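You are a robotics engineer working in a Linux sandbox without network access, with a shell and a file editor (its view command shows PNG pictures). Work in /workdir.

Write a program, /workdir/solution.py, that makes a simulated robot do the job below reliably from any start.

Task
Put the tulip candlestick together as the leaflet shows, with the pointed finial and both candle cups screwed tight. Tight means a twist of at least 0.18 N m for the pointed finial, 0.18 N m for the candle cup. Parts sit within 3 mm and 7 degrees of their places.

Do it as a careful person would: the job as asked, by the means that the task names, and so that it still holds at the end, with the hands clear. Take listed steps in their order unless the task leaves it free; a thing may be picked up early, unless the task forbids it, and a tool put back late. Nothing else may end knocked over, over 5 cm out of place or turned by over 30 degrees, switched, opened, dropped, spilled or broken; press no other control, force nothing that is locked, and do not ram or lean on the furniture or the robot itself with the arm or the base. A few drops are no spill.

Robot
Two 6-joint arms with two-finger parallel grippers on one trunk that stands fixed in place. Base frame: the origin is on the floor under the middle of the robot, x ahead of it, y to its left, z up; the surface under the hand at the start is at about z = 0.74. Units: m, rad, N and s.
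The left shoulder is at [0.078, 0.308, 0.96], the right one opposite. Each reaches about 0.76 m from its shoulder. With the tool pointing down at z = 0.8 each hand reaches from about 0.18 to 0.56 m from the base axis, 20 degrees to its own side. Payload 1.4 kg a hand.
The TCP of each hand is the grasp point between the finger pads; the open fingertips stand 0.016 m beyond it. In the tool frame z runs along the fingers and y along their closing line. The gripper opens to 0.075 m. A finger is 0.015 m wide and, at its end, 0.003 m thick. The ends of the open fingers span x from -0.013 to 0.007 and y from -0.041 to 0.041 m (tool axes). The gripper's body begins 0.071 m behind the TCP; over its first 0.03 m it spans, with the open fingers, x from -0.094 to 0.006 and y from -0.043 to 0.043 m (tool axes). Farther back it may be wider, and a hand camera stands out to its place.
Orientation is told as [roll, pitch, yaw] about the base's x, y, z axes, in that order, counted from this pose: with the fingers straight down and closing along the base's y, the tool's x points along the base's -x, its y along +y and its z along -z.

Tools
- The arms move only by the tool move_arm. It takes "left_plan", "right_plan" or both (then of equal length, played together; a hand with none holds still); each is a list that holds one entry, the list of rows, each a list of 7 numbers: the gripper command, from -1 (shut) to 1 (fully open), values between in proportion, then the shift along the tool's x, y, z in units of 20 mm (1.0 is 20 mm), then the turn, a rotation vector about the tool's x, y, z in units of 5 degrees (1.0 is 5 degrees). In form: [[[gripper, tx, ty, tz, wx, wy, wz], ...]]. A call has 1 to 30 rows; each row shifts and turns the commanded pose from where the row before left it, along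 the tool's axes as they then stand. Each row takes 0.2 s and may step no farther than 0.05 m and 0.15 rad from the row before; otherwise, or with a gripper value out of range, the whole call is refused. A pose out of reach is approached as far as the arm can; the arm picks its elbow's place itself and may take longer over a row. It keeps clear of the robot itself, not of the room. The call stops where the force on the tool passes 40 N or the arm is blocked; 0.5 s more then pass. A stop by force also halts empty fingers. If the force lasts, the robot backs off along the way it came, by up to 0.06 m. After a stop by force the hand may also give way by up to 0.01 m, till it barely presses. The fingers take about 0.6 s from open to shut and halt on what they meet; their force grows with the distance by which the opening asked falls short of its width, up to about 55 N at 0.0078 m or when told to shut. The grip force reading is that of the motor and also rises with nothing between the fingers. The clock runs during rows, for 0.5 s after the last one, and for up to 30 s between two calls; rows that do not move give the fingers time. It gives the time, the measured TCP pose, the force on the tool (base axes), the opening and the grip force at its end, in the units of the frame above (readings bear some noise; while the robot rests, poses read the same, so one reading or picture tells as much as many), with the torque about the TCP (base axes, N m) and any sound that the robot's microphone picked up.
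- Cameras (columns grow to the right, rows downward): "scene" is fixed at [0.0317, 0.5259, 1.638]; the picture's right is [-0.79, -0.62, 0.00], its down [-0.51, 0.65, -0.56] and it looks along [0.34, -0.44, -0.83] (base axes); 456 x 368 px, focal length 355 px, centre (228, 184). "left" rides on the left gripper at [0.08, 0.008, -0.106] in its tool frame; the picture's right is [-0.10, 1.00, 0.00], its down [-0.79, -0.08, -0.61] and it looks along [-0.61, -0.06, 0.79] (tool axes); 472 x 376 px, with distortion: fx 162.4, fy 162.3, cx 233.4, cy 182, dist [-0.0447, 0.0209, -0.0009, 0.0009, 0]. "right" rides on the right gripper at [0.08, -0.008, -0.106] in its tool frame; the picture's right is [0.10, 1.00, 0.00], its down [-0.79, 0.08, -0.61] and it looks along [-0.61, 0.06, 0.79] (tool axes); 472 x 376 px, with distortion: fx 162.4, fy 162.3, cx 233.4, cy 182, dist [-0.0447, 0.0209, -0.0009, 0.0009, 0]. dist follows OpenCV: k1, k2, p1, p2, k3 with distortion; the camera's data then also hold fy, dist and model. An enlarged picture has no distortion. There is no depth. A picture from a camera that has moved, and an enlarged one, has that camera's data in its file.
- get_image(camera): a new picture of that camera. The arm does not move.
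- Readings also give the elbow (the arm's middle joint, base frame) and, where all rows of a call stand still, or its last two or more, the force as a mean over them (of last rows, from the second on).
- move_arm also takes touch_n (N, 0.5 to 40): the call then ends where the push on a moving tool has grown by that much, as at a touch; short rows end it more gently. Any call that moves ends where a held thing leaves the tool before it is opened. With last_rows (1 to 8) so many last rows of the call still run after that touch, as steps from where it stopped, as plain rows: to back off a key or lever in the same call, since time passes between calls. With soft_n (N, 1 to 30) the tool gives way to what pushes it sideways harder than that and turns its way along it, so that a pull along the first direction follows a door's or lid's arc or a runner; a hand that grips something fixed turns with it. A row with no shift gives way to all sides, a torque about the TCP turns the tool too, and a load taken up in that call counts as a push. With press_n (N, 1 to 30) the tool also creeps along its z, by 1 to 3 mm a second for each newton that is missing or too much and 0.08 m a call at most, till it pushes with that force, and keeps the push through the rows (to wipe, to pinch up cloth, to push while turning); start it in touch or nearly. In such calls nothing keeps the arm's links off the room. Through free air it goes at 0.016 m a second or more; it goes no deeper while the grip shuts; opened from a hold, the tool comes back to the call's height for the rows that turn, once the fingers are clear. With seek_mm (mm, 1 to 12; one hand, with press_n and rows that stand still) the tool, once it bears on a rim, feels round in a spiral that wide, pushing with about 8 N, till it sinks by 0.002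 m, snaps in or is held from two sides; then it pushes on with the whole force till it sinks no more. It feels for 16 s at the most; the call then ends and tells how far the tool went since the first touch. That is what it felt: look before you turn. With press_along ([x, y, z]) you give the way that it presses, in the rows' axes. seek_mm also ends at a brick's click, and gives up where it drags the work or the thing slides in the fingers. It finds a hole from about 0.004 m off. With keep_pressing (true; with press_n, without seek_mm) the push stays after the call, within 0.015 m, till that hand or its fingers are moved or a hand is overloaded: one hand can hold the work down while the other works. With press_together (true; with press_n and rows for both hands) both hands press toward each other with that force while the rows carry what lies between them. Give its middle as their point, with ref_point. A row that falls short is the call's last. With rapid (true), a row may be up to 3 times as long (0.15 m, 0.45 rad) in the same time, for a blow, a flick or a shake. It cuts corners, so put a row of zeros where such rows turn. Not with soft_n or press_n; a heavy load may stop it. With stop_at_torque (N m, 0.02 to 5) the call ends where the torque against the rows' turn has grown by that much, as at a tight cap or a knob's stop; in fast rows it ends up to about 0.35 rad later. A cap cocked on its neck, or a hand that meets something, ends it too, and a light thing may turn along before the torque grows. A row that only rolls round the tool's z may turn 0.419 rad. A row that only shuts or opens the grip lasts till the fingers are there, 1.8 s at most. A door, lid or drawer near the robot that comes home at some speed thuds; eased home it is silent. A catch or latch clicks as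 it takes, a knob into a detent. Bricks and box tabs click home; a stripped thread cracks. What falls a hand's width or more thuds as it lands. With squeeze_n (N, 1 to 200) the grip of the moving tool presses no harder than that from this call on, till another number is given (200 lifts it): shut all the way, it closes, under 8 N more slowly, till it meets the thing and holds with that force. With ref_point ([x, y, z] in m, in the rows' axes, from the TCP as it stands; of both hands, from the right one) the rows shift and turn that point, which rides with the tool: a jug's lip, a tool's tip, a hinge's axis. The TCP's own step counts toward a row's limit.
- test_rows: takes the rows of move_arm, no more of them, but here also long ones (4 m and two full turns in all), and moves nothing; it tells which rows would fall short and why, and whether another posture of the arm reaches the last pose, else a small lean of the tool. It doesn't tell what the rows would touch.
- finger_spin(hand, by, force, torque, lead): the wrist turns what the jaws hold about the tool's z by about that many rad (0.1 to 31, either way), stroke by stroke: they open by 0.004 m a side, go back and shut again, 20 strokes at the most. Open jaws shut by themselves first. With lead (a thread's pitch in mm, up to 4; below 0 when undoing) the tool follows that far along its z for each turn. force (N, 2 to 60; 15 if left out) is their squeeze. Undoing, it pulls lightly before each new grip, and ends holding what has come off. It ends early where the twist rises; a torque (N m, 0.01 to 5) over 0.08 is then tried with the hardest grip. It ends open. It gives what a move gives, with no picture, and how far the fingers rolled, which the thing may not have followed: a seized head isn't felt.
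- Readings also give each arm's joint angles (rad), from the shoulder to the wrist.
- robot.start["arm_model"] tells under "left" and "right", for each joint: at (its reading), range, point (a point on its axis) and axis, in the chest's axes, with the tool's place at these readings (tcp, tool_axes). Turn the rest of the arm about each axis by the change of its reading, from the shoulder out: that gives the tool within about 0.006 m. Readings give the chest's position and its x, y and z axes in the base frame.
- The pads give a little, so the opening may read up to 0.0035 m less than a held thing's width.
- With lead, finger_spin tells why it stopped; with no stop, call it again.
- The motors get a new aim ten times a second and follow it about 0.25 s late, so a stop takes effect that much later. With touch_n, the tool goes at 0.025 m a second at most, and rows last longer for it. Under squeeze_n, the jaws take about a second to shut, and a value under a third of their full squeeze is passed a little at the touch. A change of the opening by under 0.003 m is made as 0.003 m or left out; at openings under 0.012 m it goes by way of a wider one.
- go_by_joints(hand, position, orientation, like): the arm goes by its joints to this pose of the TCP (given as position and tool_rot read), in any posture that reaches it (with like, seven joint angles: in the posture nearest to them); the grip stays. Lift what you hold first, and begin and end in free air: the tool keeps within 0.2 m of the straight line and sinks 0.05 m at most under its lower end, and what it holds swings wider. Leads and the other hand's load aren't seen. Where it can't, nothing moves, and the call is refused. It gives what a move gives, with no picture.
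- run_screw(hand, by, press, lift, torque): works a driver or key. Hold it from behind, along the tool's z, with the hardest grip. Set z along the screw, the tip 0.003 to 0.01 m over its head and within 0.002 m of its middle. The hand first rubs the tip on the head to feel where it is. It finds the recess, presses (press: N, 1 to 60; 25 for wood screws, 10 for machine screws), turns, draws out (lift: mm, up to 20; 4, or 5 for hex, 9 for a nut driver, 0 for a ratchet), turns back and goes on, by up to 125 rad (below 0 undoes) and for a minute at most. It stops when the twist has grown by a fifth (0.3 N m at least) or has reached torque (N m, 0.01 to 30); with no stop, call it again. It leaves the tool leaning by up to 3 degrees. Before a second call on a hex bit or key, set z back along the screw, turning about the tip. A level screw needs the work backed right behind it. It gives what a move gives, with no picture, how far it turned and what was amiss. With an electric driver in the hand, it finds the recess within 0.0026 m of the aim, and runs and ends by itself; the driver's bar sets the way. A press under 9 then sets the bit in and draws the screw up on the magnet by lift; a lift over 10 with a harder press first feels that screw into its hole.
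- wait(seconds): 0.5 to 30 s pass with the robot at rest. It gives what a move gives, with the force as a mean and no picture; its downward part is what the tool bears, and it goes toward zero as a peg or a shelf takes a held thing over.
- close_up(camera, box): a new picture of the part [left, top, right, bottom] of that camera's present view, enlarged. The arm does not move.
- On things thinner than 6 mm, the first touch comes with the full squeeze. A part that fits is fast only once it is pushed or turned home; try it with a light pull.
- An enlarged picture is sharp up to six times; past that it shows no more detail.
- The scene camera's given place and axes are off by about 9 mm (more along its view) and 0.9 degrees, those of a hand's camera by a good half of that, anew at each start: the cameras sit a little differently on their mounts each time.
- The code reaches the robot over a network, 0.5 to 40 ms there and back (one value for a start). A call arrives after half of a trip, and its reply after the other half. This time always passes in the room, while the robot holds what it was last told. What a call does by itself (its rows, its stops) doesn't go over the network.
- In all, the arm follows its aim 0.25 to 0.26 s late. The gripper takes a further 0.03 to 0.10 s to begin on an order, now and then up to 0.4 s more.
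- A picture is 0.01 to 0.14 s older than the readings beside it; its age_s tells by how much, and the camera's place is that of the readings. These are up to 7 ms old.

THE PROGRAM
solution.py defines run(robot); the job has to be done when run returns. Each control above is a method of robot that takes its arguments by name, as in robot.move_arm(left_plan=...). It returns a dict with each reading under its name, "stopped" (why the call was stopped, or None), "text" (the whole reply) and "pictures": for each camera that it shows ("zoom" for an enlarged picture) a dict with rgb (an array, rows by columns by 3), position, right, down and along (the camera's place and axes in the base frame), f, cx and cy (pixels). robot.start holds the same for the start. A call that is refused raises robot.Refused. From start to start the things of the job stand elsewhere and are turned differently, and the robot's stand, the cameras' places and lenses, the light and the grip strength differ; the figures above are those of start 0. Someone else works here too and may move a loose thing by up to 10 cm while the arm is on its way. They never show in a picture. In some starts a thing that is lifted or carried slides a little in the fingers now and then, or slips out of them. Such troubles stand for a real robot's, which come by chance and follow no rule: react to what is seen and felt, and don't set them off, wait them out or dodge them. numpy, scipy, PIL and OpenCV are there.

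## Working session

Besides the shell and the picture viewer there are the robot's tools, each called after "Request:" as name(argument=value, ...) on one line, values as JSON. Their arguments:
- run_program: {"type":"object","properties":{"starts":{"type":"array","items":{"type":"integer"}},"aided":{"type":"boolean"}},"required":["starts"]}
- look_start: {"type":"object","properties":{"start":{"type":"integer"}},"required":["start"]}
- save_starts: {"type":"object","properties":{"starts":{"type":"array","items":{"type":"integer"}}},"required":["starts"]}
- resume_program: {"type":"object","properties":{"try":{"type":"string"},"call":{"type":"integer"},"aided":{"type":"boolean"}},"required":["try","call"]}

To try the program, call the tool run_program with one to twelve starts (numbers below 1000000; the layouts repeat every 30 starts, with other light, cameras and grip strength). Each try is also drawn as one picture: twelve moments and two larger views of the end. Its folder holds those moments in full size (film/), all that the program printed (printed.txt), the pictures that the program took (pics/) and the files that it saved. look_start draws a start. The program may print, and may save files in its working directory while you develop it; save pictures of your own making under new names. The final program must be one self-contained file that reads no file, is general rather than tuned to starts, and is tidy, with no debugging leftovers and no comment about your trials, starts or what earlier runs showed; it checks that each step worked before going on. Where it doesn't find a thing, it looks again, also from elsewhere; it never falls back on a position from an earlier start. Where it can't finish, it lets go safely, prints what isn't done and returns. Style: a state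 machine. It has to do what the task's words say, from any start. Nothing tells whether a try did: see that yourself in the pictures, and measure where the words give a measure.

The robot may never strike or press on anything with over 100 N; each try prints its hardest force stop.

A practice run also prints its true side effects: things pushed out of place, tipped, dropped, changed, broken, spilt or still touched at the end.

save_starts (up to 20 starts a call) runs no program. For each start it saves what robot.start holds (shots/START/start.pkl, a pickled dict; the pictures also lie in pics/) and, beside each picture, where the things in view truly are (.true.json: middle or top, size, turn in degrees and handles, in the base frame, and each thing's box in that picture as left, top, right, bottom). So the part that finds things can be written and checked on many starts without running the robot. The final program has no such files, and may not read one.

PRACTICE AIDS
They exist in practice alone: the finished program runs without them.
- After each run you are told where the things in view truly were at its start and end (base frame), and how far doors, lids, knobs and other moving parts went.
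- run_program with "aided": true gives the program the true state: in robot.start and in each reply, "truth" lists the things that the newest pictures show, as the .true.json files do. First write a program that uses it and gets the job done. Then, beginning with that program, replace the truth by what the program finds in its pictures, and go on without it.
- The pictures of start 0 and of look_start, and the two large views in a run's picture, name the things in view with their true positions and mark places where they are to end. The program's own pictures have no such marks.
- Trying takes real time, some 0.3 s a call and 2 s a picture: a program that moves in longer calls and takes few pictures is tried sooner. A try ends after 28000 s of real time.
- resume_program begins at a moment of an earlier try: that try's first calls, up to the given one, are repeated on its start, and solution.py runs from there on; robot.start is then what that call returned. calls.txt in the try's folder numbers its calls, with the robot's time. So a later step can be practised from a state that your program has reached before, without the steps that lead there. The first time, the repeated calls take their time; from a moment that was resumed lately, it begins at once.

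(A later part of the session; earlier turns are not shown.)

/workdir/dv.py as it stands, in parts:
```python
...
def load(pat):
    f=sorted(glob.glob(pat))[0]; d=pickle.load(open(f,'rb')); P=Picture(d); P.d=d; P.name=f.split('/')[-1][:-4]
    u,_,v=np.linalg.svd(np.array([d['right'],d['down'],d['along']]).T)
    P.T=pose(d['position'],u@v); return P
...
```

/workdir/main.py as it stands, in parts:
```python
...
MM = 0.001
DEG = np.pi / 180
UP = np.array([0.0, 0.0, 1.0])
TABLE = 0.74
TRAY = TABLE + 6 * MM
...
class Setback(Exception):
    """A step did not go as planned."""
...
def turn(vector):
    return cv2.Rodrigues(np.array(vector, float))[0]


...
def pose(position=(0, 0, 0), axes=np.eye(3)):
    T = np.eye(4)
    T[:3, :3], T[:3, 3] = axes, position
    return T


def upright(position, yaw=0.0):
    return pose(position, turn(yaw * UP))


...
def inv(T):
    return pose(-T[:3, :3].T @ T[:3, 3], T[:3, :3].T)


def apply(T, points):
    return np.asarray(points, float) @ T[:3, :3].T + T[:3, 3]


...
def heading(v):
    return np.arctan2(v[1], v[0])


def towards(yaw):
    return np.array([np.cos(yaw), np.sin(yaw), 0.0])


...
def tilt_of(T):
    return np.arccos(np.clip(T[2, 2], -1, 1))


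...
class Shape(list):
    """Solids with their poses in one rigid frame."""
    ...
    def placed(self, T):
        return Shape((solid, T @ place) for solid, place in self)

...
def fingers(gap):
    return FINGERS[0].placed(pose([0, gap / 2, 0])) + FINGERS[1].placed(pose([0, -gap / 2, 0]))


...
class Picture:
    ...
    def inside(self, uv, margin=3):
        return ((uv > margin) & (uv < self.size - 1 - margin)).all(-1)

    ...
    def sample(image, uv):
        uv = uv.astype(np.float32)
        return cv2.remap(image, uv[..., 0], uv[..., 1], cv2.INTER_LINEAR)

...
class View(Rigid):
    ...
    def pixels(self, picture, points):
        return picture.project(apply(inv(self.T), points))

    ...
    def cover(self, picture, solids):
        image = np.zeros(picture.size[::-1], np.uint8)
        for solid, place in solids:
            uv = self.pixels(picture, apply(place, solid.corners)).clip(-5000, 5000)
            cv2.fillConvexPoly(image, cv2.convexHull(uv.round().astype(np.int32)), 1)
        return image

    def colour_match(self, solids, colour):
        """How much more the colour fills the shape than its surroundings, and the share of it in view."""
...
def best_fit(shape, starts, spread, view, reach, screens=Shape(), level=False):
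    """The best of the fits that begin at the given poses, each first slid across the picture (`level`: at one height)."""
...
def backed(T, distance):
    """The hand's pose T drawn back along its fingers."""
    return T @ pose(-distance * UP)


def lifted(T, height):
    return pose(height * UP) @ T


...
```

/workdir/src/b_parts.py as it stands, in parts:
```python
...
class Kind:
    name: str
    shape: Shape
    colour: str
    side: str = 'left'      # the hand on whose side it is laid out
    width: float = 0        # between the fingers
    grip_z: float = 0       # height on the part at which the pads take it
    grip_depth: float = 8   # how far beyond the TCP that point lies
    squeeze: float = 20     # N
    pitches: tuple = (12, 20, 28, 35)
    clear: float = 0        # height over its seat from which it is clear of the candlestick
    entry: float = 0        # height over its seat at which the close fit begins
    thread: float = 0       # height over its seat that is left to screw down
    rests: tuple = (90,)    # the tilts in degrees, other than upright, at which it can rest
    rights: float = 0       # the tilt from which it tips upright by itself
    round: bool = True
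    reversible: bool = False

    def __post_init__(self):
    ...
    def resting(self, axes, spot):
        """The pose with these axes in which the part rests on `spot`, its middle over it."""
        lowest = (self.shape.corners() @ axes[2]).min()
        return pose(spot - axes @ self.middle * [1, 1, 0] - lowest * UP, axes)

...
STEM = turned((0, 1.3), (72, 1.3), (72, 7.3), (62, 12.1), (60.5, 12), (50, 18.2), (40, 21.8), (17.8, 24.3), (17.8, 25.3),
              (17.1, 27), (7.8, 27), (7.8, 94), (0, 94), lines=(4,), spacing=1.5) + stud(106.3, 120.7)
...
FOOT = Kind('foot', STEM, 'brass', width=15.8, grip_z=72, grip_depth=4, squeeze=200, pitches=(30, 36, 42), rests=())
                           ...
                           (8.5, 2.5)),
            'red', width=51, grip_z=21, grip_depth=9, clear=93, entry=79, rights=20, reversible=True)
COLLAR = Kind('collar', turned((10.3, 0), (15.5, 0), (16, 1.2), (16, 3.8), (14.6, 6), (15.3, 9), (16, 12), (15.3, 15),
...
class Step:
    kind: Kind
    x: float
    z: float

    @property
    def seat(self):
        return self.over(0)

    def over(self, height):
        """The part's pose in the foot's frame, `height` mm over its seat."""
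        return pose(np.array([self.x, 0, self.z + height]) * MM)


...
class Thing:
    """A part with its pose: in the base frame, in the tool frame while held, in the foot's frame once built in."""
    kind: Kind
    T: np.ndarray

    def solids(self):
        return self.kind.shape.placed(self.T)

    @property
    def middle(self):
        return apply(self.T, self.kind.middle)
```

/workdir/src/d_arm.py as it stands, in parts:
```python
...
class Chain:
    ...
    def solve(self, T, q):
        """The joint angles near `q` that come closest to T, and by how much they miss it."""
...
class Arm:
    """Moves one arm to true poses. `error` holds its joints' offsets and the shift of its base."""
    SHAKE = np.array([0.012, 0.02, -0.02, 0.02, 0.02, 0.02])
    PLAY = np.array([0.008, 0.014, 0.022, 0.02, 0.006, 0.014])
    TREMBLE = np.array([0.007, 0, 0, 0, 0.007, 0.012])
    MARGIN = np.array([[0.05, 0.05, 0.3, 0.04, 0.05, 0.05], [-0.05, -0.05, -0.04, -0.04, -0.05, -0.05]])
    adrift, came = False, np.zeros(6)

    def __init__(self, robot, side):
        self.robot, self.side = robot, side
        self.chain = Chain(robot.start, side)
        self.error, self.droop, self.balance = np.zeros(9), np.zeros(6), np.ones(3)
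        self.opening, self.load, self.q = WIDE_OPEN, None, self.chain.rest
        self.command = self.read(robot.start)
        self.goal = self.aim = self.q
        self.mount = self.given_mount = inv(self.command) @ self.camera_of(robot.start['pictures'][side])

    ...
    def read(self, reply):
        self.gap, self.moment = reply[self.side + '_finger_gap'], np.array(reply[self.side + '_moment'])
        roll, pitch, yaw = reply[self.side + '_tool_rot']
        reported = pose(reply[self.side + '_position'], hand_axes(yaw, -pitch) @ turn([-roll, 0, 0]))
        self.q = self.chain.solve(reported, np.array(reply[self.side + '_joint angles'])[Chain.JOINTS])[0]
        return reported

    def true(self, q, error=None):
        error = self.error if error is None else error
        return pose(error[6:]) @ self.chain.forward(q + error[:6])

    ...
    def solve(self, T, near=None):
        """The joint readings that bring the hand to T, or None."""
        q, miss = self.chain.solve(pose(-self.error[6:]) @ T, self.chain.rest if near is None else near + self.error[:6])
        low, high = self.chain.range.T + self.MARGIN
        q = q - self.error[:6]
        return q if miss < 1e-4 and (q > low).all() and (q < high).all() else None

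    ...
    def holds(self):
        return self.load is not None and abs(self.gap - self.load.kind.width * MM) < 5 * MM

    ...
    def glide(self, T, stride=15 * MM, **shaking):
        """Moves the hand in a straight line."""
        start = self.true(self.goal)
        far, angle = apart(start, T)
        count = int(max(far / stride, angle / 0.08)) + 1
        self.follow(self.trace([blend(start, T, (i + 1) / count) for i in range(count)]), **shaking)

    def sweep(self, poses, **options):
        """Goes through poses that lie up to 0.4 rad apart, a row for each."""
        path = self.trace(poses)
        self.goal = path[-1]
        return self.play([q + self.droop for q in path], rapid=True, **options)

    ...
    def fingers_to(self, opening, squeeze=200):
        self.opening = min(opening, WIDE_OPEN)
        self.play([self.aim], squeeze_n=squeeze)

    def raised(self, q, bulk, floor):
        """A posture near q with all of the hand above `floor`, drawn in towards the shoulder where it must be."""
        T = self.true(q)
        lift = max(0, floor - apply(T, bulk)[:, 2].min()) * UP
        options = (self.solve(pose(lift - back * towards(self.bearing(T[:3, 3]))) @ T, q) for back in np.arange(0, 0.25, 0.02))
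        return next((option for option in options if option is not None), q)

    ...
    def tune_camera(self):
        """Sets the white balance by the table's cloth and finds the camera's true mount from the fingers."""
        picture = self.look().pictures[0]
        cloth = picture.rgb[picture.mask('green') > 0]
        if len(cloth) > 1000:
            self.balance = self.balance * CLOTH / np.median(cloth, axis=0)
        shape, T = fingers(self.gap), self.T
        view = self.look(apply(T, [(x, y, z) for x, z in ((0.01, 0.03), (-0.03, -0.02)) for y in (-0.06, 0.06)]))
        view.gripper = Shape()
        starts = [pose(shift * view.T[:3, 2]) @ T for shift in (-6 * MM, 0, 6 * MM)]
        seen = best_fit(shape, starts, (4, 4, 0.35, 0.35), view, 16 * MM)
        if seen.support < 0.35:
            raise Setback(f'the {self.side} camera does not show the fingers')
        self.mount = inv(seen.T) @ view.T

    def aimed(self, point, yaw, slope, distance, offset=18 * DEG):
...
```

View /workdir/start0/pics/000_scene.png

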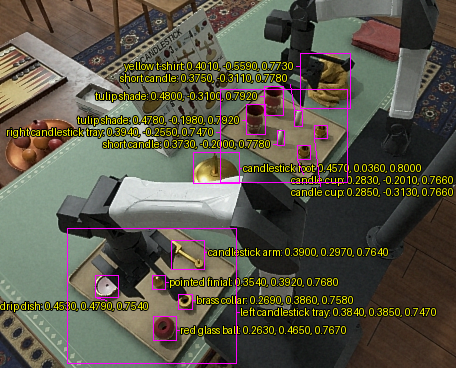

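```bash
cd /workdir; ls runs/025_start17 runs/020_start17 runs/020_start17/st runs/025_start17/st; grep -v -e settle -e sight -e exam runs/020_start17/log.txt | cut -c1-170 | head -150
```

```text
runs/020_start17:
calls.txt
film
film.png
log.txt
ov
pics
printed.txt
rec.pkl
solution.py
st

runs/020_start17/st:
0000_prepare.pkl
0008_find_foot.pkl
0012_measure_foot.pkl
0053_find_parts.pkl
0079_move_foot.pkl
0111_measure_foot.pkl
0152_fetch.pkl
0152_next_step.pkl
0169_place.pkl
0203_check.pkl
0207_fetch.pkl
0207_next_step.pkl
0207_step_done.pkl
0225_place.pkl
0258_check.pkl
0262_fetch.pkl
0262_next_step.pkl
0262_step_done.pkl
0279_place.pkl
0326_check.pkl
0330_fetch.pkl
0330_next_step.pkl
0330_step_done.pkl
0347_place.pkl
0373_check.pkl
0377_screw.pkl
0492_fetch.pkl
0492_next_step.pkl
0492_step_done.pkl
0510_place.pkl
0531_check.pkl
0535_fetch.pkl
0535_next_step.pkl
0535_step_done.pkl
0552_place.pkl
0579_check.pkl
0583_fetch.pkl
0583_next_step.pkl
0583_step_done.pkl

runs/025_start17:
calls.txt
film
film.png
first
log.txt
ov
pics
printed.txt
rec.pkl
solution.py
st

runs/025_start17/st:
0583_fetch.pkl
0600_place.pkl
0621_check.pkl
0625_screw.pkl
0694_fetch.pkl
0694_next_step.pkl
0694_step_done.pkl
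0711_place.pkl
0737_check.pkl
0741_screw.pkl
0813_fetch.pkl
0813_next_step.pkl
0813_step_done.pkl
0833_place.pkl
0854_check.pkl
0858_fetch.pkl
0858_next_step.pkl
0858_step_done.pkl
0875_place.pkl
0898_check.pkl
0902_fetch.pkl
0902_next_step.pkl
0902_step_done.pkl
0921_place.pkl
0964_check.pkl
0968_fetch.pkl
0968_next_step.pkl
0968_step_done.pkl
0984_place.pkl
1023_check.pkl
1027_next_step.pkl
1027_step_done.pkl
[0 0s] == prepare ball real 0
[4 2s] mount left [ 1.7  1.1 -2. ] [-0.3 -0.2 -0.1] [98.2 97.7 95. ]
[8 4s] mount right [  2.9  -3.2 -10. ] [ 0.1 -0.  -0.1] [92.3 92.9 92. ]
[8 4s] == find_foot ball real 9
[12 6s] == measure_foot ball real 15
[53 37s] cal left [-0.6  0.1  1.   0.5  0.5 -3.2] [ 5.8 -0.4  3.9]
[53 37s] cal right [ 0.8  0.3  1.2 -3.7  0.8 -2.1] [-5.8  0.4  7.6]
[53 37s] misfit [0.5 0.1 0.5 0.7 0.9 1.1 0.9 0.7 0.5 1.6] [array([489.6,   5.4, 740. ])]
[53 37s] foot [489.6   5.4 740. ] err[2.6 4.4 0.3] yaw-0.8
[53 37s] == find_parts ball real 67
[65 43s] loose [('collar', 338, 353), ('ball', 356, 429), ('dish', 553, 298), ('finial', 420, 333), ('dish', 546, 387), ('arm', 427, 231)]
[79 48s] loose [('collar', 338, 353), ('ball', 356, 429), ('dish', 553, 298), ('finial', 420, 333), ('dish', 546, 387), ('arm', 427, 231), ('cup', 305, -361), ('cup', 307
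[79 48s] == move_foot ball real 94
[81 52s] spot [355.   0. 740.]
[90 62s]    creep True 0.9 0.9 0.1 | 3.9 -1.2 0.8 | 2.4 -1.5 3.2 | 0.9 -0.5 2.0 | -0.5 0.9 -0.4
[94 64s]    creep True -2.1 1.9 -2.4 | -1.0 0.0 -3.3
[100 69s] took foot gap 15.7 miss [-1.3 -0.2  0.6] pitch 30 load [1.4 0.4 3.4]
[111 86s] == measure_foot ball real 155
[152 116s] cal left [-0.5 -0.1  1.1  0.5  0.5 -3.3] [5.7 0.  3.6]
[152 116s] cal right [ 0.8  0.   1.2 -3.6  0.7 -2.3] [-5.7 -0.   5.6]
[152 116s] misfit [0.6 0.2 0.6 0.6 0.9 1.1 0.9 0.8 0.4 1.7 0.2 0.5 0.5 0.6 0.7 0.9 1.  0.8 0.7 1.6] [array([488.8,   5.5, 740. ]), array([350.1,   2. , 740. ])]
[152 116s] foot [350.1   2.  740. ] err[1.1 4.  0.3] yaw1.0
[152 116s] == next_step ball real 203
[152 116s] == fetch ball real 203
[160 126s]    creep True -1.5 -0.9 -0.2 | -0.7 0.9 -0.3 | 0.7 0.7 0.9 | -2.3 -1.3 -2.5
[165 130s]    creep True 1.9 2.2 1.3 | 0.0 -0.0 0.1 | 0.1 -0.1 0.7
[168 132s] took ball gap 51.4 miss [ 1.5 -0.   0.6] pitch 12 load [-1.6 -0.3  8.4]
[169 134s] == place ball real 226
[170 137s] watch right [-128.4 -224.3  106.1] q [ 32. -21. 140.  17.  69. -16.]
[175 141s]   meas [ -1.3   1.2 113.5] lean0.2 sup 0.61/0.54 dp [ 0.4 -0.6 -0.1] w [-0.8  1.5  1.3] true[ -1.   1. 113.] tilt0 foot[349.  -2.]y-81.0
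[180 147s]    creep True -0.8 1.4 2.3 | 2.1 -1.3 2.5 | 0.1 -0.1 -1.3 | -0.2 -0.5 1.3 | -0.4 0.1 -0.3
[184 147s]   meas [-0.3 -0.1 96.7] lean0.9 sup 0.64/0.56 dp [ 0.2  0.4 -0.3] w [-0.5  2.1  0.7] true[-1. -1. 97.] tilt1 foot[349.  -2.]y-81.0
[188 152s]    creep True -0.3 -0.1 -0.5 | 0.5 -0.9 1.4 | -0.4 0.9 0.1 | -0.5 0.5 -0.3
[192 152s]   meas [-1.3 -0.2 83.4] lean0.3 sup 0.61/0.56 dp [-0.   0.2 -0.1] w [0.  2.5 1. ] true[-1. -1. 83.] tilt0 foot[349.  -2.]y-81.0
[194 154s]    creep True 0.5 -0.6 0.9 | 0.3 -0.1 -0.3
[196 157s]    creep True -0.1 0.0 0.2 | -0.2 0.2 -1.1
[201 161s]   meas [ 0.9 -0.7 -0.4] lean0.1 sup 0.54/0.53 dp [ 0.7 -1.1 -0.8] w [-0.9  1.2 -0. ] true[1. 0. 0.] tilt0 foot[349.  -2.]y-81.0
[203 163s] == check ball real 288
[207 163s]   meas [ 0.6 -1.2 -0.6] lean0.9 sup 0.52/0.52 dp [ 1.  -1.1  0.2] w [-0.8  0.8  1.1] true[1. 0. 0.] tilt0 foot[349.  -2.]y-81.0
[207 163s] == step_done ball real 291
[207 163s] == next_step collar real 291
[207 163s] == fetch collar real 291
[215 173s]    creep True -0.0 -0.1 -1.0 | -2.4 -0.7 -1.2 | -2.5 -0.4 -1.6 | -0.5 -0.7 0.2
[221 177s]    creep True -0.2 0.7 0.6 | 1.5 0.6 -0.1 | 4.3 1.4 2.3 | 1.9 -0.2 0.1
[224 180s] took collar gap 31.1 miss [0.2 0.3 0.7] pitch 12 load [-0.1 -0.1  7.3]
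[225 181s] == place collar real 323
[226 182s] watch right [-129.8 -227.2  103.2] q [ 32. -21. 141.  17.  69. -16.]
[231 186s]   meas [-2.6  2.6 76.2] lean0.4 sup 0.49/0.49 dp [-0.1  0.  -0. ] w [ 0.6 -0.8  0.7] true[-3.  3. 76.] tilt0 foot[349.  -2.]y-81.0
[236 192s]    creep True -1.5 2.4 -0.1 | 3.6 -3.2 4.6 | 0.2 0.7 -3.1 | -0.6 -0.3 1.3 | -0.1 0.6 0.8
[240 192s]   meas [-0.6  0.1 55.4] lean0.4 sup 0.48/0.49 dp [-0.1  0.2 -0.4] w [0.5 0.4 0.7] true[-1.  0. 56.] tilt0 foot[349.  -2.]y-81.0
[243 196s]    creep True 0.0 -0.5 -0.6 | 0.2 -0.7 0.7 | -0.4 0.8 -1.3
[247 196s]   meas [-0.6  0.6 42.5] lean0.6 sup 0.47/0.48 dp [ 0.   0.1 -0.1] w [0.7 1.1 0.8] true[-1.  1. 43.] tilt1 foot[349.  -2.]y-81.0
[249 198s]    creep True 0.8 -1.0 1.2 | 0.9 0.1 0.0
[251 201s]    creep True -0.4 0.0 1.1 | -0.5 0.4 -0.7
[256 203s]   meas [-0.2  0.3  0.1] lean0.6 sup 0.49/0.51 dp [-0.6  0.9  0.2] w [-1.6 -0.3  1.2] true[ 0.  0. -0.] tilt0 foot[349.  -2.]y-81.0
[258 206s] == check collar real 378
[262 206s]   meas [0.  0.1 0.1] lean0.3 sup 0.56/0.48 dp [0.7 0.  1.1] w [-0.6 -0.3  2.1] true[ 0.  0. -0.] tilt0 foot[349.  -2.]y-81.0
[262 206s] == step_done collar real 380
[262 206s] == next_step arm real 380
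[262 206s] == fetch arm real 380
[271 216s]    creep True 0.1 0.5 -1.6 | -2.3 0.2 -0.5 | -0.1 -0.4 0.0 | 0.3 -0.0 0.3 | -1.2 -0.1 -0.5
[275 219s]    creep True -2.4 0.7 -1.2 | -0.5 0.1 -0.5
[278 221s] took arm gap 28.0 miss [-1.2 -0.8 -0.1] pitch 12 load [1.2 0.1 9.1]
[279 223s] == place arm real 411
[280 224s] watch right [-138.8 -248.5  119. ] q [ 28. -28. 141.  23.  66. -19.]
[285 227s]   meas [-1.3  7.3 45. ] lean1.2 yaw0.8 sup 0.47/0.52 dp [ 0.  -0.1 -0.2] w [-0.4  0.4  1.4] true[-1.  7. 45.] tilt1 foot[349.  -2.]y-81.0
[289 232s]    creep True 0.1 -0.5 4.1 | -1.1 0.1 -0.0 | -1.5 1.1 -2.8 | 2.6 -1.7 0.2
[293 232s]   meas [ 1.3 -3.1 31.2] lean0.2 yaw0.3 sup 0.48/0.53 dp [-0.1  0.3 -0.3] w [0.7 1.9 1. ] true[ 1. -3. 31.] tilt1 foot[349.  -2.]y-81.0
[302 242s]    creep True 1.1 -1.7 3.0 | -0.9 0.7 0.4 | 0.1 -0.2 3.0 | 1.5 -1.3 2.1 | 1.5 -0.7 1.0 | 0.6 -0.0 1.4 | -0.9 0.8 -0.9
[306 242s]   meas [-0.3  1.7 29.7] lean0.9 yaw0.4 sup 0.48/0.52 dp [ 0.   0.7 -0.4] w [0.5 1.7 1.2] true[-1.  1. 30.] tilt2 foot[349.  -2.]y-81.0
[311 248s]    creep True 0.3 -0.4 4.5 | -0.1 -0.4 -0.2 | 0.1 -1.0 0.9 | 0.4 -0.1 -0.6 | -0.4 0.3 -1.3
[315 248s]   meas [-0.6  0.4 15.8] lean0.9 yaw-0.1 sup 0.46/0.52 dp [ 0.4  0.1 -0.4] w [0.7 1.6 1.2] true[-1.  0. 16.] tilt1 foot[349.  -2.]y-81.0
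[317 251s]    creep True -0.1 -0.2 1.4 | -0.3 0.0 0.3
[319 254s]    creep True -0.0 0.1 2.1 | 0.0 0.5 -2.8
[324 255s]   meas [-0.   0.6 -0.1] lean0.2 yaw-0.1 sup 0.46/0.51 dp [ 0.4 -0.1 -0.1] w [1.  1.7 0.8] true[ 0.  0. -0.] tilt0 foot[349.  -2.]y-81.0
[326 258s] == check arm real 499
[330 258s]   meas [ 0.   0.5 -0.1] lean0.6 yaw-0.1 sup 0.48/0.51 dp [ 0.2  0.8 -0.1] w [1.2 1.9 0.8] true[ 0.  0. -0.] tilt0 foot[349.  -2.]y-81.0
[330 258s] == step_done arm real 501
[330 258s] == next_step finial real 501
[330 258s] == fetch finial real 501
[338 268s]    creep True -1.0 -0.8 -0.3 | -5.1 0.2 -2.9 | 1.7 0.5 0.0 | -0.1 -0.1 -0.6
[343 272s]    creep True -0.4 0.3 1.6 | -0.6 0.4 -0.4 | 1.5 0.1 1.0
[346 274s] took finial gap 29.0 miss [-1.9 -0.4 -0.2] pitch 12 load [ 1.9 -0.1  6.2]
[347 275s] == place finial real 524
[348 276s] watch right [-131.  -229.6  102.7] q [ 31. -22. 138.  21.  68. -17.]
[353 280s]   meas [-1.3  1.9 37.2] lean0.5 sup 0.73/0.50 dp [ 0.2 -0.1  0. ] w [ 1.7 -0.6  0.7] true[-1.  2. 37.] tilt1 foot[349.  -2.]y-81.0
[358 286s]    creep True -1.7 1.8 0.8 | 0.9 -1.0 2.0 | 2.0 -1.3 -0.2 | 0.7 -0.7 0.6 | -1.2 0.3 0.9
[362 286s]   meas [-0.   0.8 18.7] lean0.3 sup 0.70/0.48 dp [ 0.3  0.3 -0.2] w [ 0.5 -0.8  0.6] true[ 0.  1. 19.] tilt0 foot[349.  -2.]y-81.0
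[363 288s]    creep True -0.6 1.1 -1.2
[366 291s]    creep True 0.4 -0.5 0.3 | 0.3 -0.3 0.9 | -0.2 0.3 -1.4
[371 292s]   meas [-0.3  0.4  5.9] lean0.1 sup 0.68/0.49 dp [-0.3 -0.5 -0.1] w [ 0.6 -1.1  0.7] true[0. 0. 6.] tilt0 foot[349.  -2.]y-81.0
[373 295s] == check finial real 555
[377 295s]   meas [-0.3  0.5  5.9] lean0.3 sup 0.72/0.49 dp [0.1 1.  0.3] w [ 0.9 -0.7  1.1] true[0. 0. 6.] tilt0 foot[349.  -2.]y-81.0
[377 295s] == screw finial real 557
[378 297s] watch right [-152.5 -271.6  129.7] q [ 24. -34. 138.  34.  63. -23.]
[385 308s]    creep True -0.0 1.7 0.2 | 1.7 -1.7 0.5 | 0.4 0.4 0.7 | 0.0 0.5 -0.2 | 0.6 -0.2 2.9 | -0.5 0.0 -0.8
[389 308s]   meas [0.  0.7 5.9] lean0.7 sup 0.67/0.47 dp [-1.9  0.1 -0.7] w [-2.2 -0.2  0.4] true[0. 0. 6.] tilt0 foot[349.  -2.]y-81.0
   stroke 5.9 [-0.2 -0.   0.1] 0.029
[398 323s]   meas [-0.3  0.5  5.5] lean0.7 sup 0.70/0.46 dp [0.8 1.5 0.8] w [-1.4  0.5  1.8] true[0. 0. 5.] tilt0 foot[349.  -2.]y-81.0
   stroke 5.5 [-0.2 -0.1  0.1] 0.0287
[408 340s]   meas [-0.2  0.6  4.8] lean0.7 sup 0.67/0.47 dp [-0.2  0.3 -1.1] w [-1.2 -0.1  1.4] true[0. 0. 5.] tilt0 foot[349.  -2.]y-81.0
   stroke 4.8 [-0.   0.1  0. ] 0.029
[418 357s]   meas [-0.2  0.6  4.2] lean0.7 sup 0.66/0.47 dp [-0.5  1.  -0.7] w [-1.4  0.4  1.1] true[0. 0. 4.] tilt0 foot[349.  -2.]y-81.0
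   stroke 4.2 [-0.1  0.1  0.1] 0.0287
[430 376s]   meas [-0.2  0.7  3.6] lean0.7 sup 0.69/0.47 dp [ 0.2  0.6 -0.2] w [-1.   0.4  1.5] true[0. 0. 4.] tilt0 foot[349.  -2.]y-81.0
   stroke 3.6 [0.1 0.2 0.1] 0.029
[439 392s]   meas [-0.2  0.6  3.1] lean0.7 sup 0.65/0.47 dp [-0.3  0.5 -0.7] w [-1.   0.2  1.4] true[0. 0. 3.] tilt0 foot[349.  -2.]y-81.0
   stroke 3.1 [0.1 0.1 0.1] 0.029
[447 407s]   meas [-0.2  0.7  2.4] lean0.7 sup 0.64/0.47 dp [-0.2  0.6 -1. ] w [-0.7 -0.1  1.3] true[0. 0. 3.] tilt0 foot[349.  -2.]y-81.0
   stroke 2.4 [0.2 0.2 0.1] 0.029
[455 421s]   meas [-0.1  0.7  1.8] lean0.7 sup 0.64/0.47 dp [-0.2  0.4 -0.2] w [-0.5 -0.1  1.4] true[0. 0. 2.] tilt0 foot[349.  -2.]y-81.0
   stroke 1.8 [0.1 0.2 0.1] 0.029
[463 436s]   meas [-0.3  0.5  1.4] lean0.7 sup 0.61/0.47 dp [ 0.1  0.6 -0.6] w [-0.4 -0.3  1.4] true[0. 0. 1.] tilt0 foot[349.  -2.]y-81.0
   stroke 1.4 [0.1 0.2 0. ] 0.0287
[471 451s]   meas [-0.2  0.6  0.9] lean0.7 sup 0.58/0.46 dp [-0.3  0.5 -0.6] w [-0.3 -0.2  1.1] true[0. 0. 1.] tilt0 foot[349.  -2.]y-81.0
   stroke 0.9 [0.2 0.2 0. ] 0.029
[479 465s]   meas [-0.2  0.6  0.2] lean0.7 sup 0.58/0.47 dp [-0.6  0.6 -0.4] w [-0.8 -0.3  1.4] true[ 0.  0. -0.] tilt0 foot[349.  -2.]y-81.0
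   stroke 0.2 [0.  0.  0.4] 0.029
   tighten [0.  0.1 0.5]
[487 480s] TEXT left hand out of reach, approached as far as the arm can: row 1 (row 1: the arm can't take that pose from this posture; short by 0.0 m and 0.07 rad)
[492 481s]   meas [-0.4  0.2  0. ] lean0.2 sup 0.59/0.48 dp [0.4 0.5 0.3] w [0.2 0.2 1.5] true[ 0.  0. -0.] tilt0 foot[349.  -2.]y-81.0
[492 481s] == step_done finial real 844
[492 481s] == next_step drip dish real 844
[492 481s] == fetch drip dish real 844
[501 494s]    creep True -3.4 2.5 -4.7 | -2.2 0.1 -1.9 | 0.2 -1.2 1.0 | -0.1 -0.4 0.8 | 1.6 -0.4 1.0
[506 498s]    creep True 0.5 1.5 1.9 | 0.6 -0.2 -0.3 | -0.3 0.3 0.0
[509 500s] took drip dish gap 57.0 miss [ 0.3 -0.   0. ] pitch 12 load [-0.3 -0.1  9. ]
[510 501s] == place drip dish real 866
[511 502s] watch right [-163.6 -200.1  105.9] q [ 18. -34. 141.  30.  65. -20.]
[516 507s]   meas [ 2.8  1.7 49.8] lean1.3 sup 0.53/0.45 dp [ 0.2 -0.3 -0.1] w [-0.1  0.7  2.1] true[ 2.6  2.4 49. ] tilt1 foot[349.  -2.]y-81.0
[519 511s]    creep True 0.6 1.4 0.6 | 0.7 -1.0 2.1 | -1.0 1.0 -5.4
[523 511s]   meas [ 0.1  1.7 27.3] lean0.6 sup 0.50/0.46 dp [ 0.1  0.1 -0.1] w [-0.9  0.7  2.5] true[-0.4  1.4 27. ] tilt1 foot[349.  -2.]y-81.0
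[524 512s]    creep True -0.1 0.4 -5.5
[524 512s]    creep True 
[529 514s]   meas [ 0.4 -1.5  0.3] lean0.1 sup 0.46/0.44 dp [ 0.1 -0.3 -0.4] w [-1.5  0.4  1.8] true[ 0.6 -0.6 -0. ] tilt0 foot[349.  -2.]y-81.0
[531 517s] == check drip dish real 901
[535 517s]   meas [ 0.1 -0.9  0.4] lean1.0 sup 0.51/0.44 dp [2.4 0.7 1.7] w [0.9 2.4 3.1] true[ 0.6 -0.6 -0. ] tilt0 foot[349.  -2.]y-81.0
[535 517s] == step_done drip dish real 904
[535 517s] == next_step drip dish real 904
[535 517s] == fetch drip dish real 904
[543 528s]    creep True -1.8 1.0 -3.1 | -1.3 0.2 -0.8 | -2.3 -0.7 -0.7 | 0.5 0.2 -0.7
[548 532s]    creep True 0.2 -0.2 0.2 | -0.4 0.3 1.4 | 1.4 0.4 -1.0
[551 534s] took drip dish gap 55.6 miss [-2.2 -0.2  1.8] pitch 12 load [ 2.1 -0.1  7.2]
[552 535s] == place drip dish real 932
[553 537s] watch right [-156.5 -213.7  101.4] q [ 54. -12. 130.  15.  90.   3.]
[558 540s]   meas [-0.6  1.3 44.3] lean0.9 sup 0.51/0.48 dp [-0.1 -0.1 -0.1] w [ 0.8  0.9 -1.6] true[-1.6  1.6 44. ] tilt1 foot[349.  -2.]y-81.0
[565 549s]    creep True 0.4 -0.1 0.3 | -1.2 -0.6 0.1 | -0.9 -0.3 2.9 | 1.4 -0.2 2.8 | 0.9 0.1 1.2 | 0.2 0.6 0.4 | -0.3 0.2 -1.0
[569 549s]   meas [-0.2  0.5 26.5] lean0.7 sup 0.51/0.47 dp [ 0.1  0.1 -0.4] w [-0.   0.7 -2.2] true[-1.6  0.6 26. ] tilt1 foot[349.  -2.]y-81.0
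[570 550s]    creep True 0.4 -0.5 0.1
[572 553s]    creep True -0.8 -0.5 0.9 | -0.6 0.7 -1.5
```

```bash
cd /workdir; grep -v -e settle -e sight -e exam runs/025_start17/log.txt | cut -c1-150 | grep -v creep | sed -n '1,48p'; grep -n "place" runs/025_start17/calls.txt | head -3; python3 - <<'P'
import json
d=json.load(open('/workdir/shots/0/pics/000_scene.true.json')) if __import__('os').path.exists('/workdir/shots/0/pics/000_scene.true.json') else None
import glob
print(glob.glob('/workdir/shots/0/*')+glob.glob('/workdir/shots/0/*/*'))
print(str(d)[:900])
P
```

```text
[583 0s] == fetch candle cup real 0
[599 573s] took candle cup gap 29.7 miss [ 0.6 -0.8  1.4] pitch 12 load [-0.5  0.2  7.6]
[600 574s] == place candle cup real 23
[601 577s] watch left [-174.4  196.5  105.9] q [ 23. -49. 147.  34.  70. -14.]
[606 581s]   meas [-0.9  1.5 38.2] lean0.4 sup 0.53/0.47 dp [-0.1  0.2 -0.4] w [-2.2 -0.2  1.2] true[-2.6  1.6 38. ] tilt1 foot[349.  -2.]y-81.0
[612 584s]   meas [-0.4 -0.4 20.1] lean1.3 sup 0.53/0.45 dp [-0.4 -0.3 -0.3] w [-2.  -0.6  1.7] true[-1.6 -0.4 20. ] tilt2 foot[349.  -2.]y-81.0
[619 588s]   meas [0.7 0.6 3.8] lean0.2 sup 0.50/0.47 dp [-0.8  0.3  0.1] w [-1.8 -1.2  1.9] true[ 0.4 -0.4  4. ] tilt0 foot[349.  -2.]y-81.0
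[621 591s] == check candle cup real 74
[625 591s]   meas [0.7 0.7 3.9] lean0.2 sup 0.52/0.47 dp [ 0.6  1.2 -1.1] w [-2.1 -0.7  1.5] true[ 0.4 -0.4  4. ] tilt0 foot[349.  -2.]y-81.0
[625 591s] == screw candle cup real 77
[626 595s] watch right [-186.  -253.9  130. ] q [ 54. -27. 134.  25.  90.   3.]
[636 606s]   meas [0.5 0.6 4. ] lean0.2 sup 0.54/0.51 dp [-1.6  1.9 -1.2] w [-3.4 -1.9 -1.2] true[ 0.4 -0.4  4. ] tilt0 foot[349.  -2.]y-81.0
   stroke 4.0 True 0.09 0.0304
   stroke 3.4 True 0.04 0.0297
   stroke 2.9 True 0.05 0.0301
[653 633s]   meas [0.6 0.7 2.2] lean0.3 sup 0.53/0.49 dp [1.9 0.2 0.6] w [-1.6 -2.  -0.5] true[ 0.4 -0.4  2. ] tilt0 foot[349.  -2.]y-81.0
   stroke 2.2 True 0.07 0.0304
   stroke 1.7 True 0.03 0.0297
   stroke 1.1 True 0.02 0.0301
[669 663s]   meas [1.2 1.4 0.2] lean0.8 sup 0.47/0.45 dp [-0.5 -0.  -1.3] w [-3.5 -3.4 -1.4] true[-0.6 -0.4  1. ] tilt0 foot[349.  -2.]y-81.0
   stroke 0.2 True 0.04 0.0304
[676 681s] TEXT stopped in row 6 (left hand): the torque grew by the amount asked; the commanded pose is now the measured one
   stroke 0 False -0.08 0.0297
[681 682s]   meas [ 0.6  0.7 -0. ] lean0.3 sup 0.48/0.50 dp [1.5 3.6 0.6] w [-2.9 -0.8 -0.4] true[-0.6  0.6 -0. ] tilt0 foot[349.  -2.]y-81.0
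   tighten 0.07
   tighten 0.19
   tighten 0.24
   tighten 0.32
   tighten 0.36
[694 695s] == step_done candle cup real 381
[694 695s] == next_step candle cup real 381
[694 695s] == fetch candle cup real 381
[710 709s] took candle cup gap 29.7 miss [1.3 0.4 2. ] pitch 12 load [-1.3 -0.   7. ]
[711 710s] == place candle cup real 404
[712 713s] watch left [-157.4  204.8  104.6] q [ 55. -13. 131.  11.  92.   5.]
[717 716s]   meas [-7.1 -1.7 36.6] lean1.0 sup 0.52/0.46 dp [-0.3 -0.1  0.4] w [-1.1 -0.8 -1.8] true[-6.4 -0.6 37. ] tilt1 foot[349.  -2.]y-81.0
[726 722s]   meas [-1.6  0.7 20.3] lean0.5 sup 0.53/0.45 dp [-0.3  0.3  0.3] w [-0.5 -1.9 -1.7] true[-1.4  1.4 21. ] tilt1 foot[349.  -2.]y-81.0
[735 728s]   meas [-0.2  0.4  4. ] lean0.6 sup 0.54/0.44 dp [ 0.1  0.4 -0.4] w [ 0.  -2.8 -2.6] true[0.6 0.4 4. ] tilt0 foot[349.  -2.]y-81.0
[737 731s] == check candle cup real 461
[741 731s]   meas [-0.4  0.5  4.2] lean0.6 sup 0.55/0.46 dp [-0.5  2.  -0.2] w [-0.  -1.1 -2.6] true[0.6 0.4 4. ] tilt0 foot[349.  -2.]y-81.0
[741 731s] == screw candle cup real 464
[742 733s] watch left [-173.2  223.8  117.3] q [ 55. -20. 134.  13.  92.   5.]
[752 743s]   meas [ 0.7 -0.4  3.3] lean0.3 sup 0.52/0.44 dp [-1.5 -0.6 -1.2] w [-3.  -1.3 -2.4] true[0.6 0.4 4. ] tilt0 foot[349.  -2.]y-81.0
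   stroke 3.3 True 0.06 0.0297
   stroke 2.8 True 0.04 0.0294
   stroke 2.2 True 0.06 0.0297
[774 777s]   meas [-0.3  0.7  2.2] lean0.2 sup 0.55/0.46 dp [ 0.7 -0.6  0.9] w [-2.2 -2.5 -2. ] true[0.6 0.4 2. ] tilt0 foot[349.  -2.]y-81.0
   stroke 2.2 True 0.04 0.0301
['/workdir/shots/0/start.pkl', '/workdir/shots/0/pics', '/workdir/shots/0/pics/000_scene.png', '/workdir/shots/0/pics/000_left.json', '/workdir/shots/0/pics/000_left.png', '/workdir/shots/0/pics/000_scene.json', '/workdir/shots/0/pics/000_scene.true.json', '/workdir/shots/0/pics/000_right.true.json', '/workdir/shots/0/pics/000_right.png', '/workdir/shots/0/pics/000_left.true.json', '/workdir/shots/0/pics/000_right.json']
{'time_s': 0.0, 'things': [{'name': 'candlestick foot', 'centre': [0.457, 0.036, 0.8], 'size': [0.144, 0.144, 0.12], 'yaw': -79.0, 'tilt': 0, 'foot_top_z': [0.74, 0.86], 'box': [193, 152, 239, 183]}, {'name': 'red glass ball', 'centre': [0.263, 0.465, 0.767], 'size': [0.052, 0.049, 0.042], 'yaw': -86.0, 'tilt': 0, 'foot_top_z': [0.746, 0.788], 'box': [153, 316, 176, 340]}, {'name': 'brass collar', 'centre': [0.269, 0.386, 0.758], 'size': [0.032, 0.03, 0.024], 'yaw': -86.0, 'tilt': 0, 'foot_top_z': [0.746, 0.77], 'box': [178, 294, 192, 309]}, {'name': 'candlestick arm', 'centre': [0.39, 0.297, 0.764], 'size': [0.194, 0.028, 0.036], 'yaw': 4.0, 'tilt': 0, 'foot_top_z': [0.746, 0.782], 'box': [171, 240, 204, 269]}, {'name': 'drip dish', 'centre': [0.453, 0.479, 0.754], 'size': [0.058, 0.058, 0.016], 'yaw': -86.0, 'tilt': 0, 'foot_top_z': [0.746, 0.762], 'box': [95, 275, 118, 297]}, {'name':
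```

```bash
cd /workdir; python3 - <<'P'
import re
def sub(path, old, new, count=1):
    s=open(path).read()
    assert old in s, (path, old)
    open(path,'w').write(s.replace(old,new,count))
# parts
sub('src/b_parts.py', """    @property
    def seat(self):
        return self.over(0)
""", """    @property
    def seat(self):
        return self.over(0)

    def solids(self):
        return self.kind.shape.placed(self.seat)
""")
sub('src/b_parts.py', "clear=93, entry=79, rights=20, reversible=True)", "clear=93, entry=79, rests=(90, 75, 60), rights=20, reversible=True)")
sub('src/b_parts.py', '"""A part with its pose: in the base frame, in the tool frame while held, in the foot\'s frame once built in."""',
 '"""A part with its pose: in the base frame, or in the tool frame while it is held."""')
sub('src/b_parts.py', "    pitches: tuple = (12, 20, 28, 35)\n", "    pitches: tuple = (12, 20, 28, 35, 0, -12)\n")
# arm
sub('src/d_arm.py', """    adrift, came = False, np.zeros(6)

""", """    adrift, came, grasped = False, np.zeros(6), 0.0

""")
sub('src/d_arm.py', "abs(self.gap - self.load.kind.width * MM) < 5 * MM", "abs(self.gap - self.grasped) < 4 * MM")
sub('src/d_arm.py', """        if seen.support < 0.35:
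            raise Setback(f'the {self.side} camera does not show the fingers')
        self.mount = inv(seen.T) @ view.T
""", """        if seen.support > 0.35:
            self.mount = inv(seen.T) @ view.T
        return seen.support > 0.35
""")
sub('src/d_arm.py', '''"""Sets the white balance by the table's cloth and finds the camera's true mount from the fingers."""''',
 '''"""Sets the white balance by the cloth and the camera's true mount by the fingers. Tells whether it saw them."""''')
sub('src/d_arm.py', """    def raised(self, q, bulk, floor):""", """    def close_on(self, kind):
        self.fingers_to(0, kind.squeeze)
        self.grasped = self.gap

    def let_go(self, back, spare=22 * MM):
        \"\"\"Opens the fingers if they grip something and draws the hand back along them, as far as it can.\"\"\"
        self.load = None
        if self.opening == 0 and self.gap > 4 * MM:
            self.fingers_to(self.gap + spare)
        self.goal, self.droop = self.q, np.zeros(6)
        self.glide_first([backed(self.T, back), lifted(backed(self.T, back / 2), back / 2), lifted(self.T, back / 2)])

    def raised(self, q, bulk, floor):""")
sub('src/d_arm.py', """    def sweep(self, poses, **options):""", """    def glide_first(self, poses, stride=15 * MM):
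        \"\"\"Glides to the first of the poses that is within reach, if any is.\"\"\"
        for T in poses:
            if self.solve(T, self.goal) is not None:
                return self.glide(T, stride)

    def sweep(self, poses, **options):""")
P
cat > src/e_find.py <<'P'
# ---------------------------------------------------------------- finding things

GRID = np.stack(np.meshgrid(np.arange(0.14, 0.7, 0.005), np.arange(-0.62, 0.62, 0.005), [0], indexing='ij'), -1)[:, :, 0]
SPOTS = GRID.reshape(-1, 3)
BENCH = np.array([0.355, 0, 0])


def spots_near(point, reach):
    return SPOTS[np.hypot(*(SPOTS - point).T[:2]) < reach]


def stances(kind, fallen=False):
    """The poses in which a part can rest on the origin."""
    poses = []
    for tilt in (0, *kind.rests * fallen):
        symmetric = tilt % 180 == 0
        yaws = [0] if kind.round and symmetric else range(0, 180 if symmetric else 360, 15 if kind.round else 10)
        poses += [kind.resting(turn(yaw * DEG * UP) @ turn([tilt * DEG, 0, 0]), np.zeros(3)) for yaw in yaws]
    return poses


def likely_poses(view, kind, spots, most, known=Shape(), fallen=False):
    """Poses on the table at which the kind's colour fills its shape, the best first."""
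    picture, options = view.pictures[0], stances(kind, fallen)
    size = int(5 * min(kind.radius, kind.height) * picture.f / 0.35)
    unknown = cv2.dilate(view.cover(picture, known + view.gripper.placed(view.T)), np.ones((5, 5))) == 0
    contrast = picture.mask(kind.colour) * unknown * cv2.blur(0.8 * picture.mask('green') + picture.mask('tray'), (size, size))
    spots = spots + TRAY * UP
    uv = view.pixels(picture, spots + kind.middle / 2)
    spots = spots[picture.inside(uv) & (picture.sample(cv2.dilate(contrast, np.ones((15, 15))), uv[None])[0] > 0.05)]
    if not len(spots):
        return []
    scores, found = [], []
    for stance in options:
        core = apply(stance, kind.core)
        if kind.colour == 'white':  # wax looks white only where the light falls on it from above
            core = core[core[:, 2] > core[:, 2].max() - 8 * MM]
        scores.append(picture.sample(contrast, view.pixels(picture, spots[:, None] + core)).mean(1))
    best, which = np.max(scores, axis=0), np.argmax(scores, axis=0)
    while len(found) < most and best.max() > 0.08:
        i = best.argmax()
        found.append(pose(spots[i]) @ options[which[i]])
        best[np.linalg.norm(spots - spots[i], axis=1) < np.clip(kind.radius, 25 * MM, 45 * MM)] = 0
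    return found


def ground(view, kind, point):
    """The spot under `point`, on the cloth or on a tray."""
    picture = view.pictures[0]
    ring = [*point[:2], TRAY] + (kind.radius + 8 * MM) * np.array([towards(a) for a in np.arange(24) * 15 * DEG])
    greener = picture.sample(picture.mask('green') - picture.mask('tray'), view.pixels(picture, ring)[None])
    return np.array([*point[:2], TABLE if kind is FOOT or greener.mean() > 0 else TRAY])


def examine(view, kind, T, reach, screens, any_stance=False):
    """Fits a part that rests near the pose T. Its `score` tells how well edges and colour agree."""
    middle, fallen = apply(T, kind.middle), tilt_of(T) > 4 * DEG
    spot = ground(view, kind, middle)
    if any_stance:
        starts, spread = [pose(spot) @ stance for stance in stances(kind, True)], (6, 2.5, 5, 8)
    elif fallen or T[2, 3] > TRAY + 15 * MM:
        starts, spread = [T], (4, 2, 3, 4)
    else:
        yaws = [0] if kind.round else [-6, -2, 2, 6]
        starts, spread = [upright(spot, heading(T[:3, 0]) + yaw * DEG) for yaw in yaws], (6, 1.5, 0.7, 1e-3 if kind.round else 5)
    body = best_fit(kind.shape, starts, spread, view, reach, screens, level=True)
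    match, shown = view.colour_match(body.solids(), kind.colour)
    body.score = (body.support + 0.25 * min(match, 0.6) - 0.1) * (shown > 0.3)
    return body


def bare_spots(view):
    """Spots on the cloth or on a tray with nothing near them."""
    picture, found = view.pictures[0], []
    free = view.cover(picture, view.gripper.placed(view.T)) == 0
    for colour, height in (('green', TABLE), ('tray', TRAY)):
        mask = cv2.blur(picture.mask(colour) * free, (5, 5))
        bare = picture.sample(mask, view.pixels(picture, GRID + height * UP)) > 0.5
        found.append(GRID[cv2.distanceTransform(np.pad(bare, 1).astype(np.uint8), cv2.DIST_L2, 5)[1:-1, 1:-1] > 9] + height * UP)
    return np.vstack(found)


def work_spot(view, foot):
    """The place for the foot: on bare cloth, as near as may be to where both hands work well."""
    picture = view.pictures[0]
    bare = np.maximum(picture.mask('green'), cv2.dilate(view.cover(picture, STEM.placed(foot)), np.ones((9, 9))))
    spots = spots_near(BENCH, 0.09) + TABLE * UP
    disc = np.array([r * towards(a) for r in (0.03, 0.06, 0.074, 0.082) for a in np.arange(36) * 10 * DEG])
    taken = 1 - picture.sample(cv2.blur(bare, (3, 3)), view.pixels(picture, spots[:, None] + disc)).mean(1)
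    return spots[(np.hypot(*((spots - BENCH) * [1, 0.5, 0]).T[:2]) + 0.5 * taken).argmin()]
P
sed -n '/^def calibrate/,$p' tmp/src_v1/e_find.py > /tmp/tail.txt; (echo; echo; cat /tmp/tail.txt) >> src/e_find.py; tail -50 src/e_find.py | head -8; diff <(sed -n '/^def calibrate/,$p' main.py | sed '/^# -----.*the job/,$d' | grep -v '^$') <(grep -v '^$' /tmp/tail.txt) && echo same
```

```text
def work_spot(view, foot):
    """The place for the foot: on bare cloth, as near as may be to where both hands work well."""
    picture = view.pictures[0]
    bare = np.maximum(picture.mask('green'), cv2.dilate(view.cover(picture, STEM.placed(foot)), np.ones((9, 9))))
    spots = spots_near(BENCH, 0.09) + TABLE * UP
    disc = np.array([r * towards(a) for r in (0.03, 0.06, 0.074, 0.082) for a in np.arange(36) * 10 * DEG])
    taken = 1 - picture.sample(cv2.blur(bare, (3, 3)), view.pixels(picture, spots[:, None] + disc)).mean(1)
    return spots[(np.hypot(*((spots - BENCH) * [1, 0.5, 0]).T[:2]) + 0.5 * taken).argmin()]
same
```

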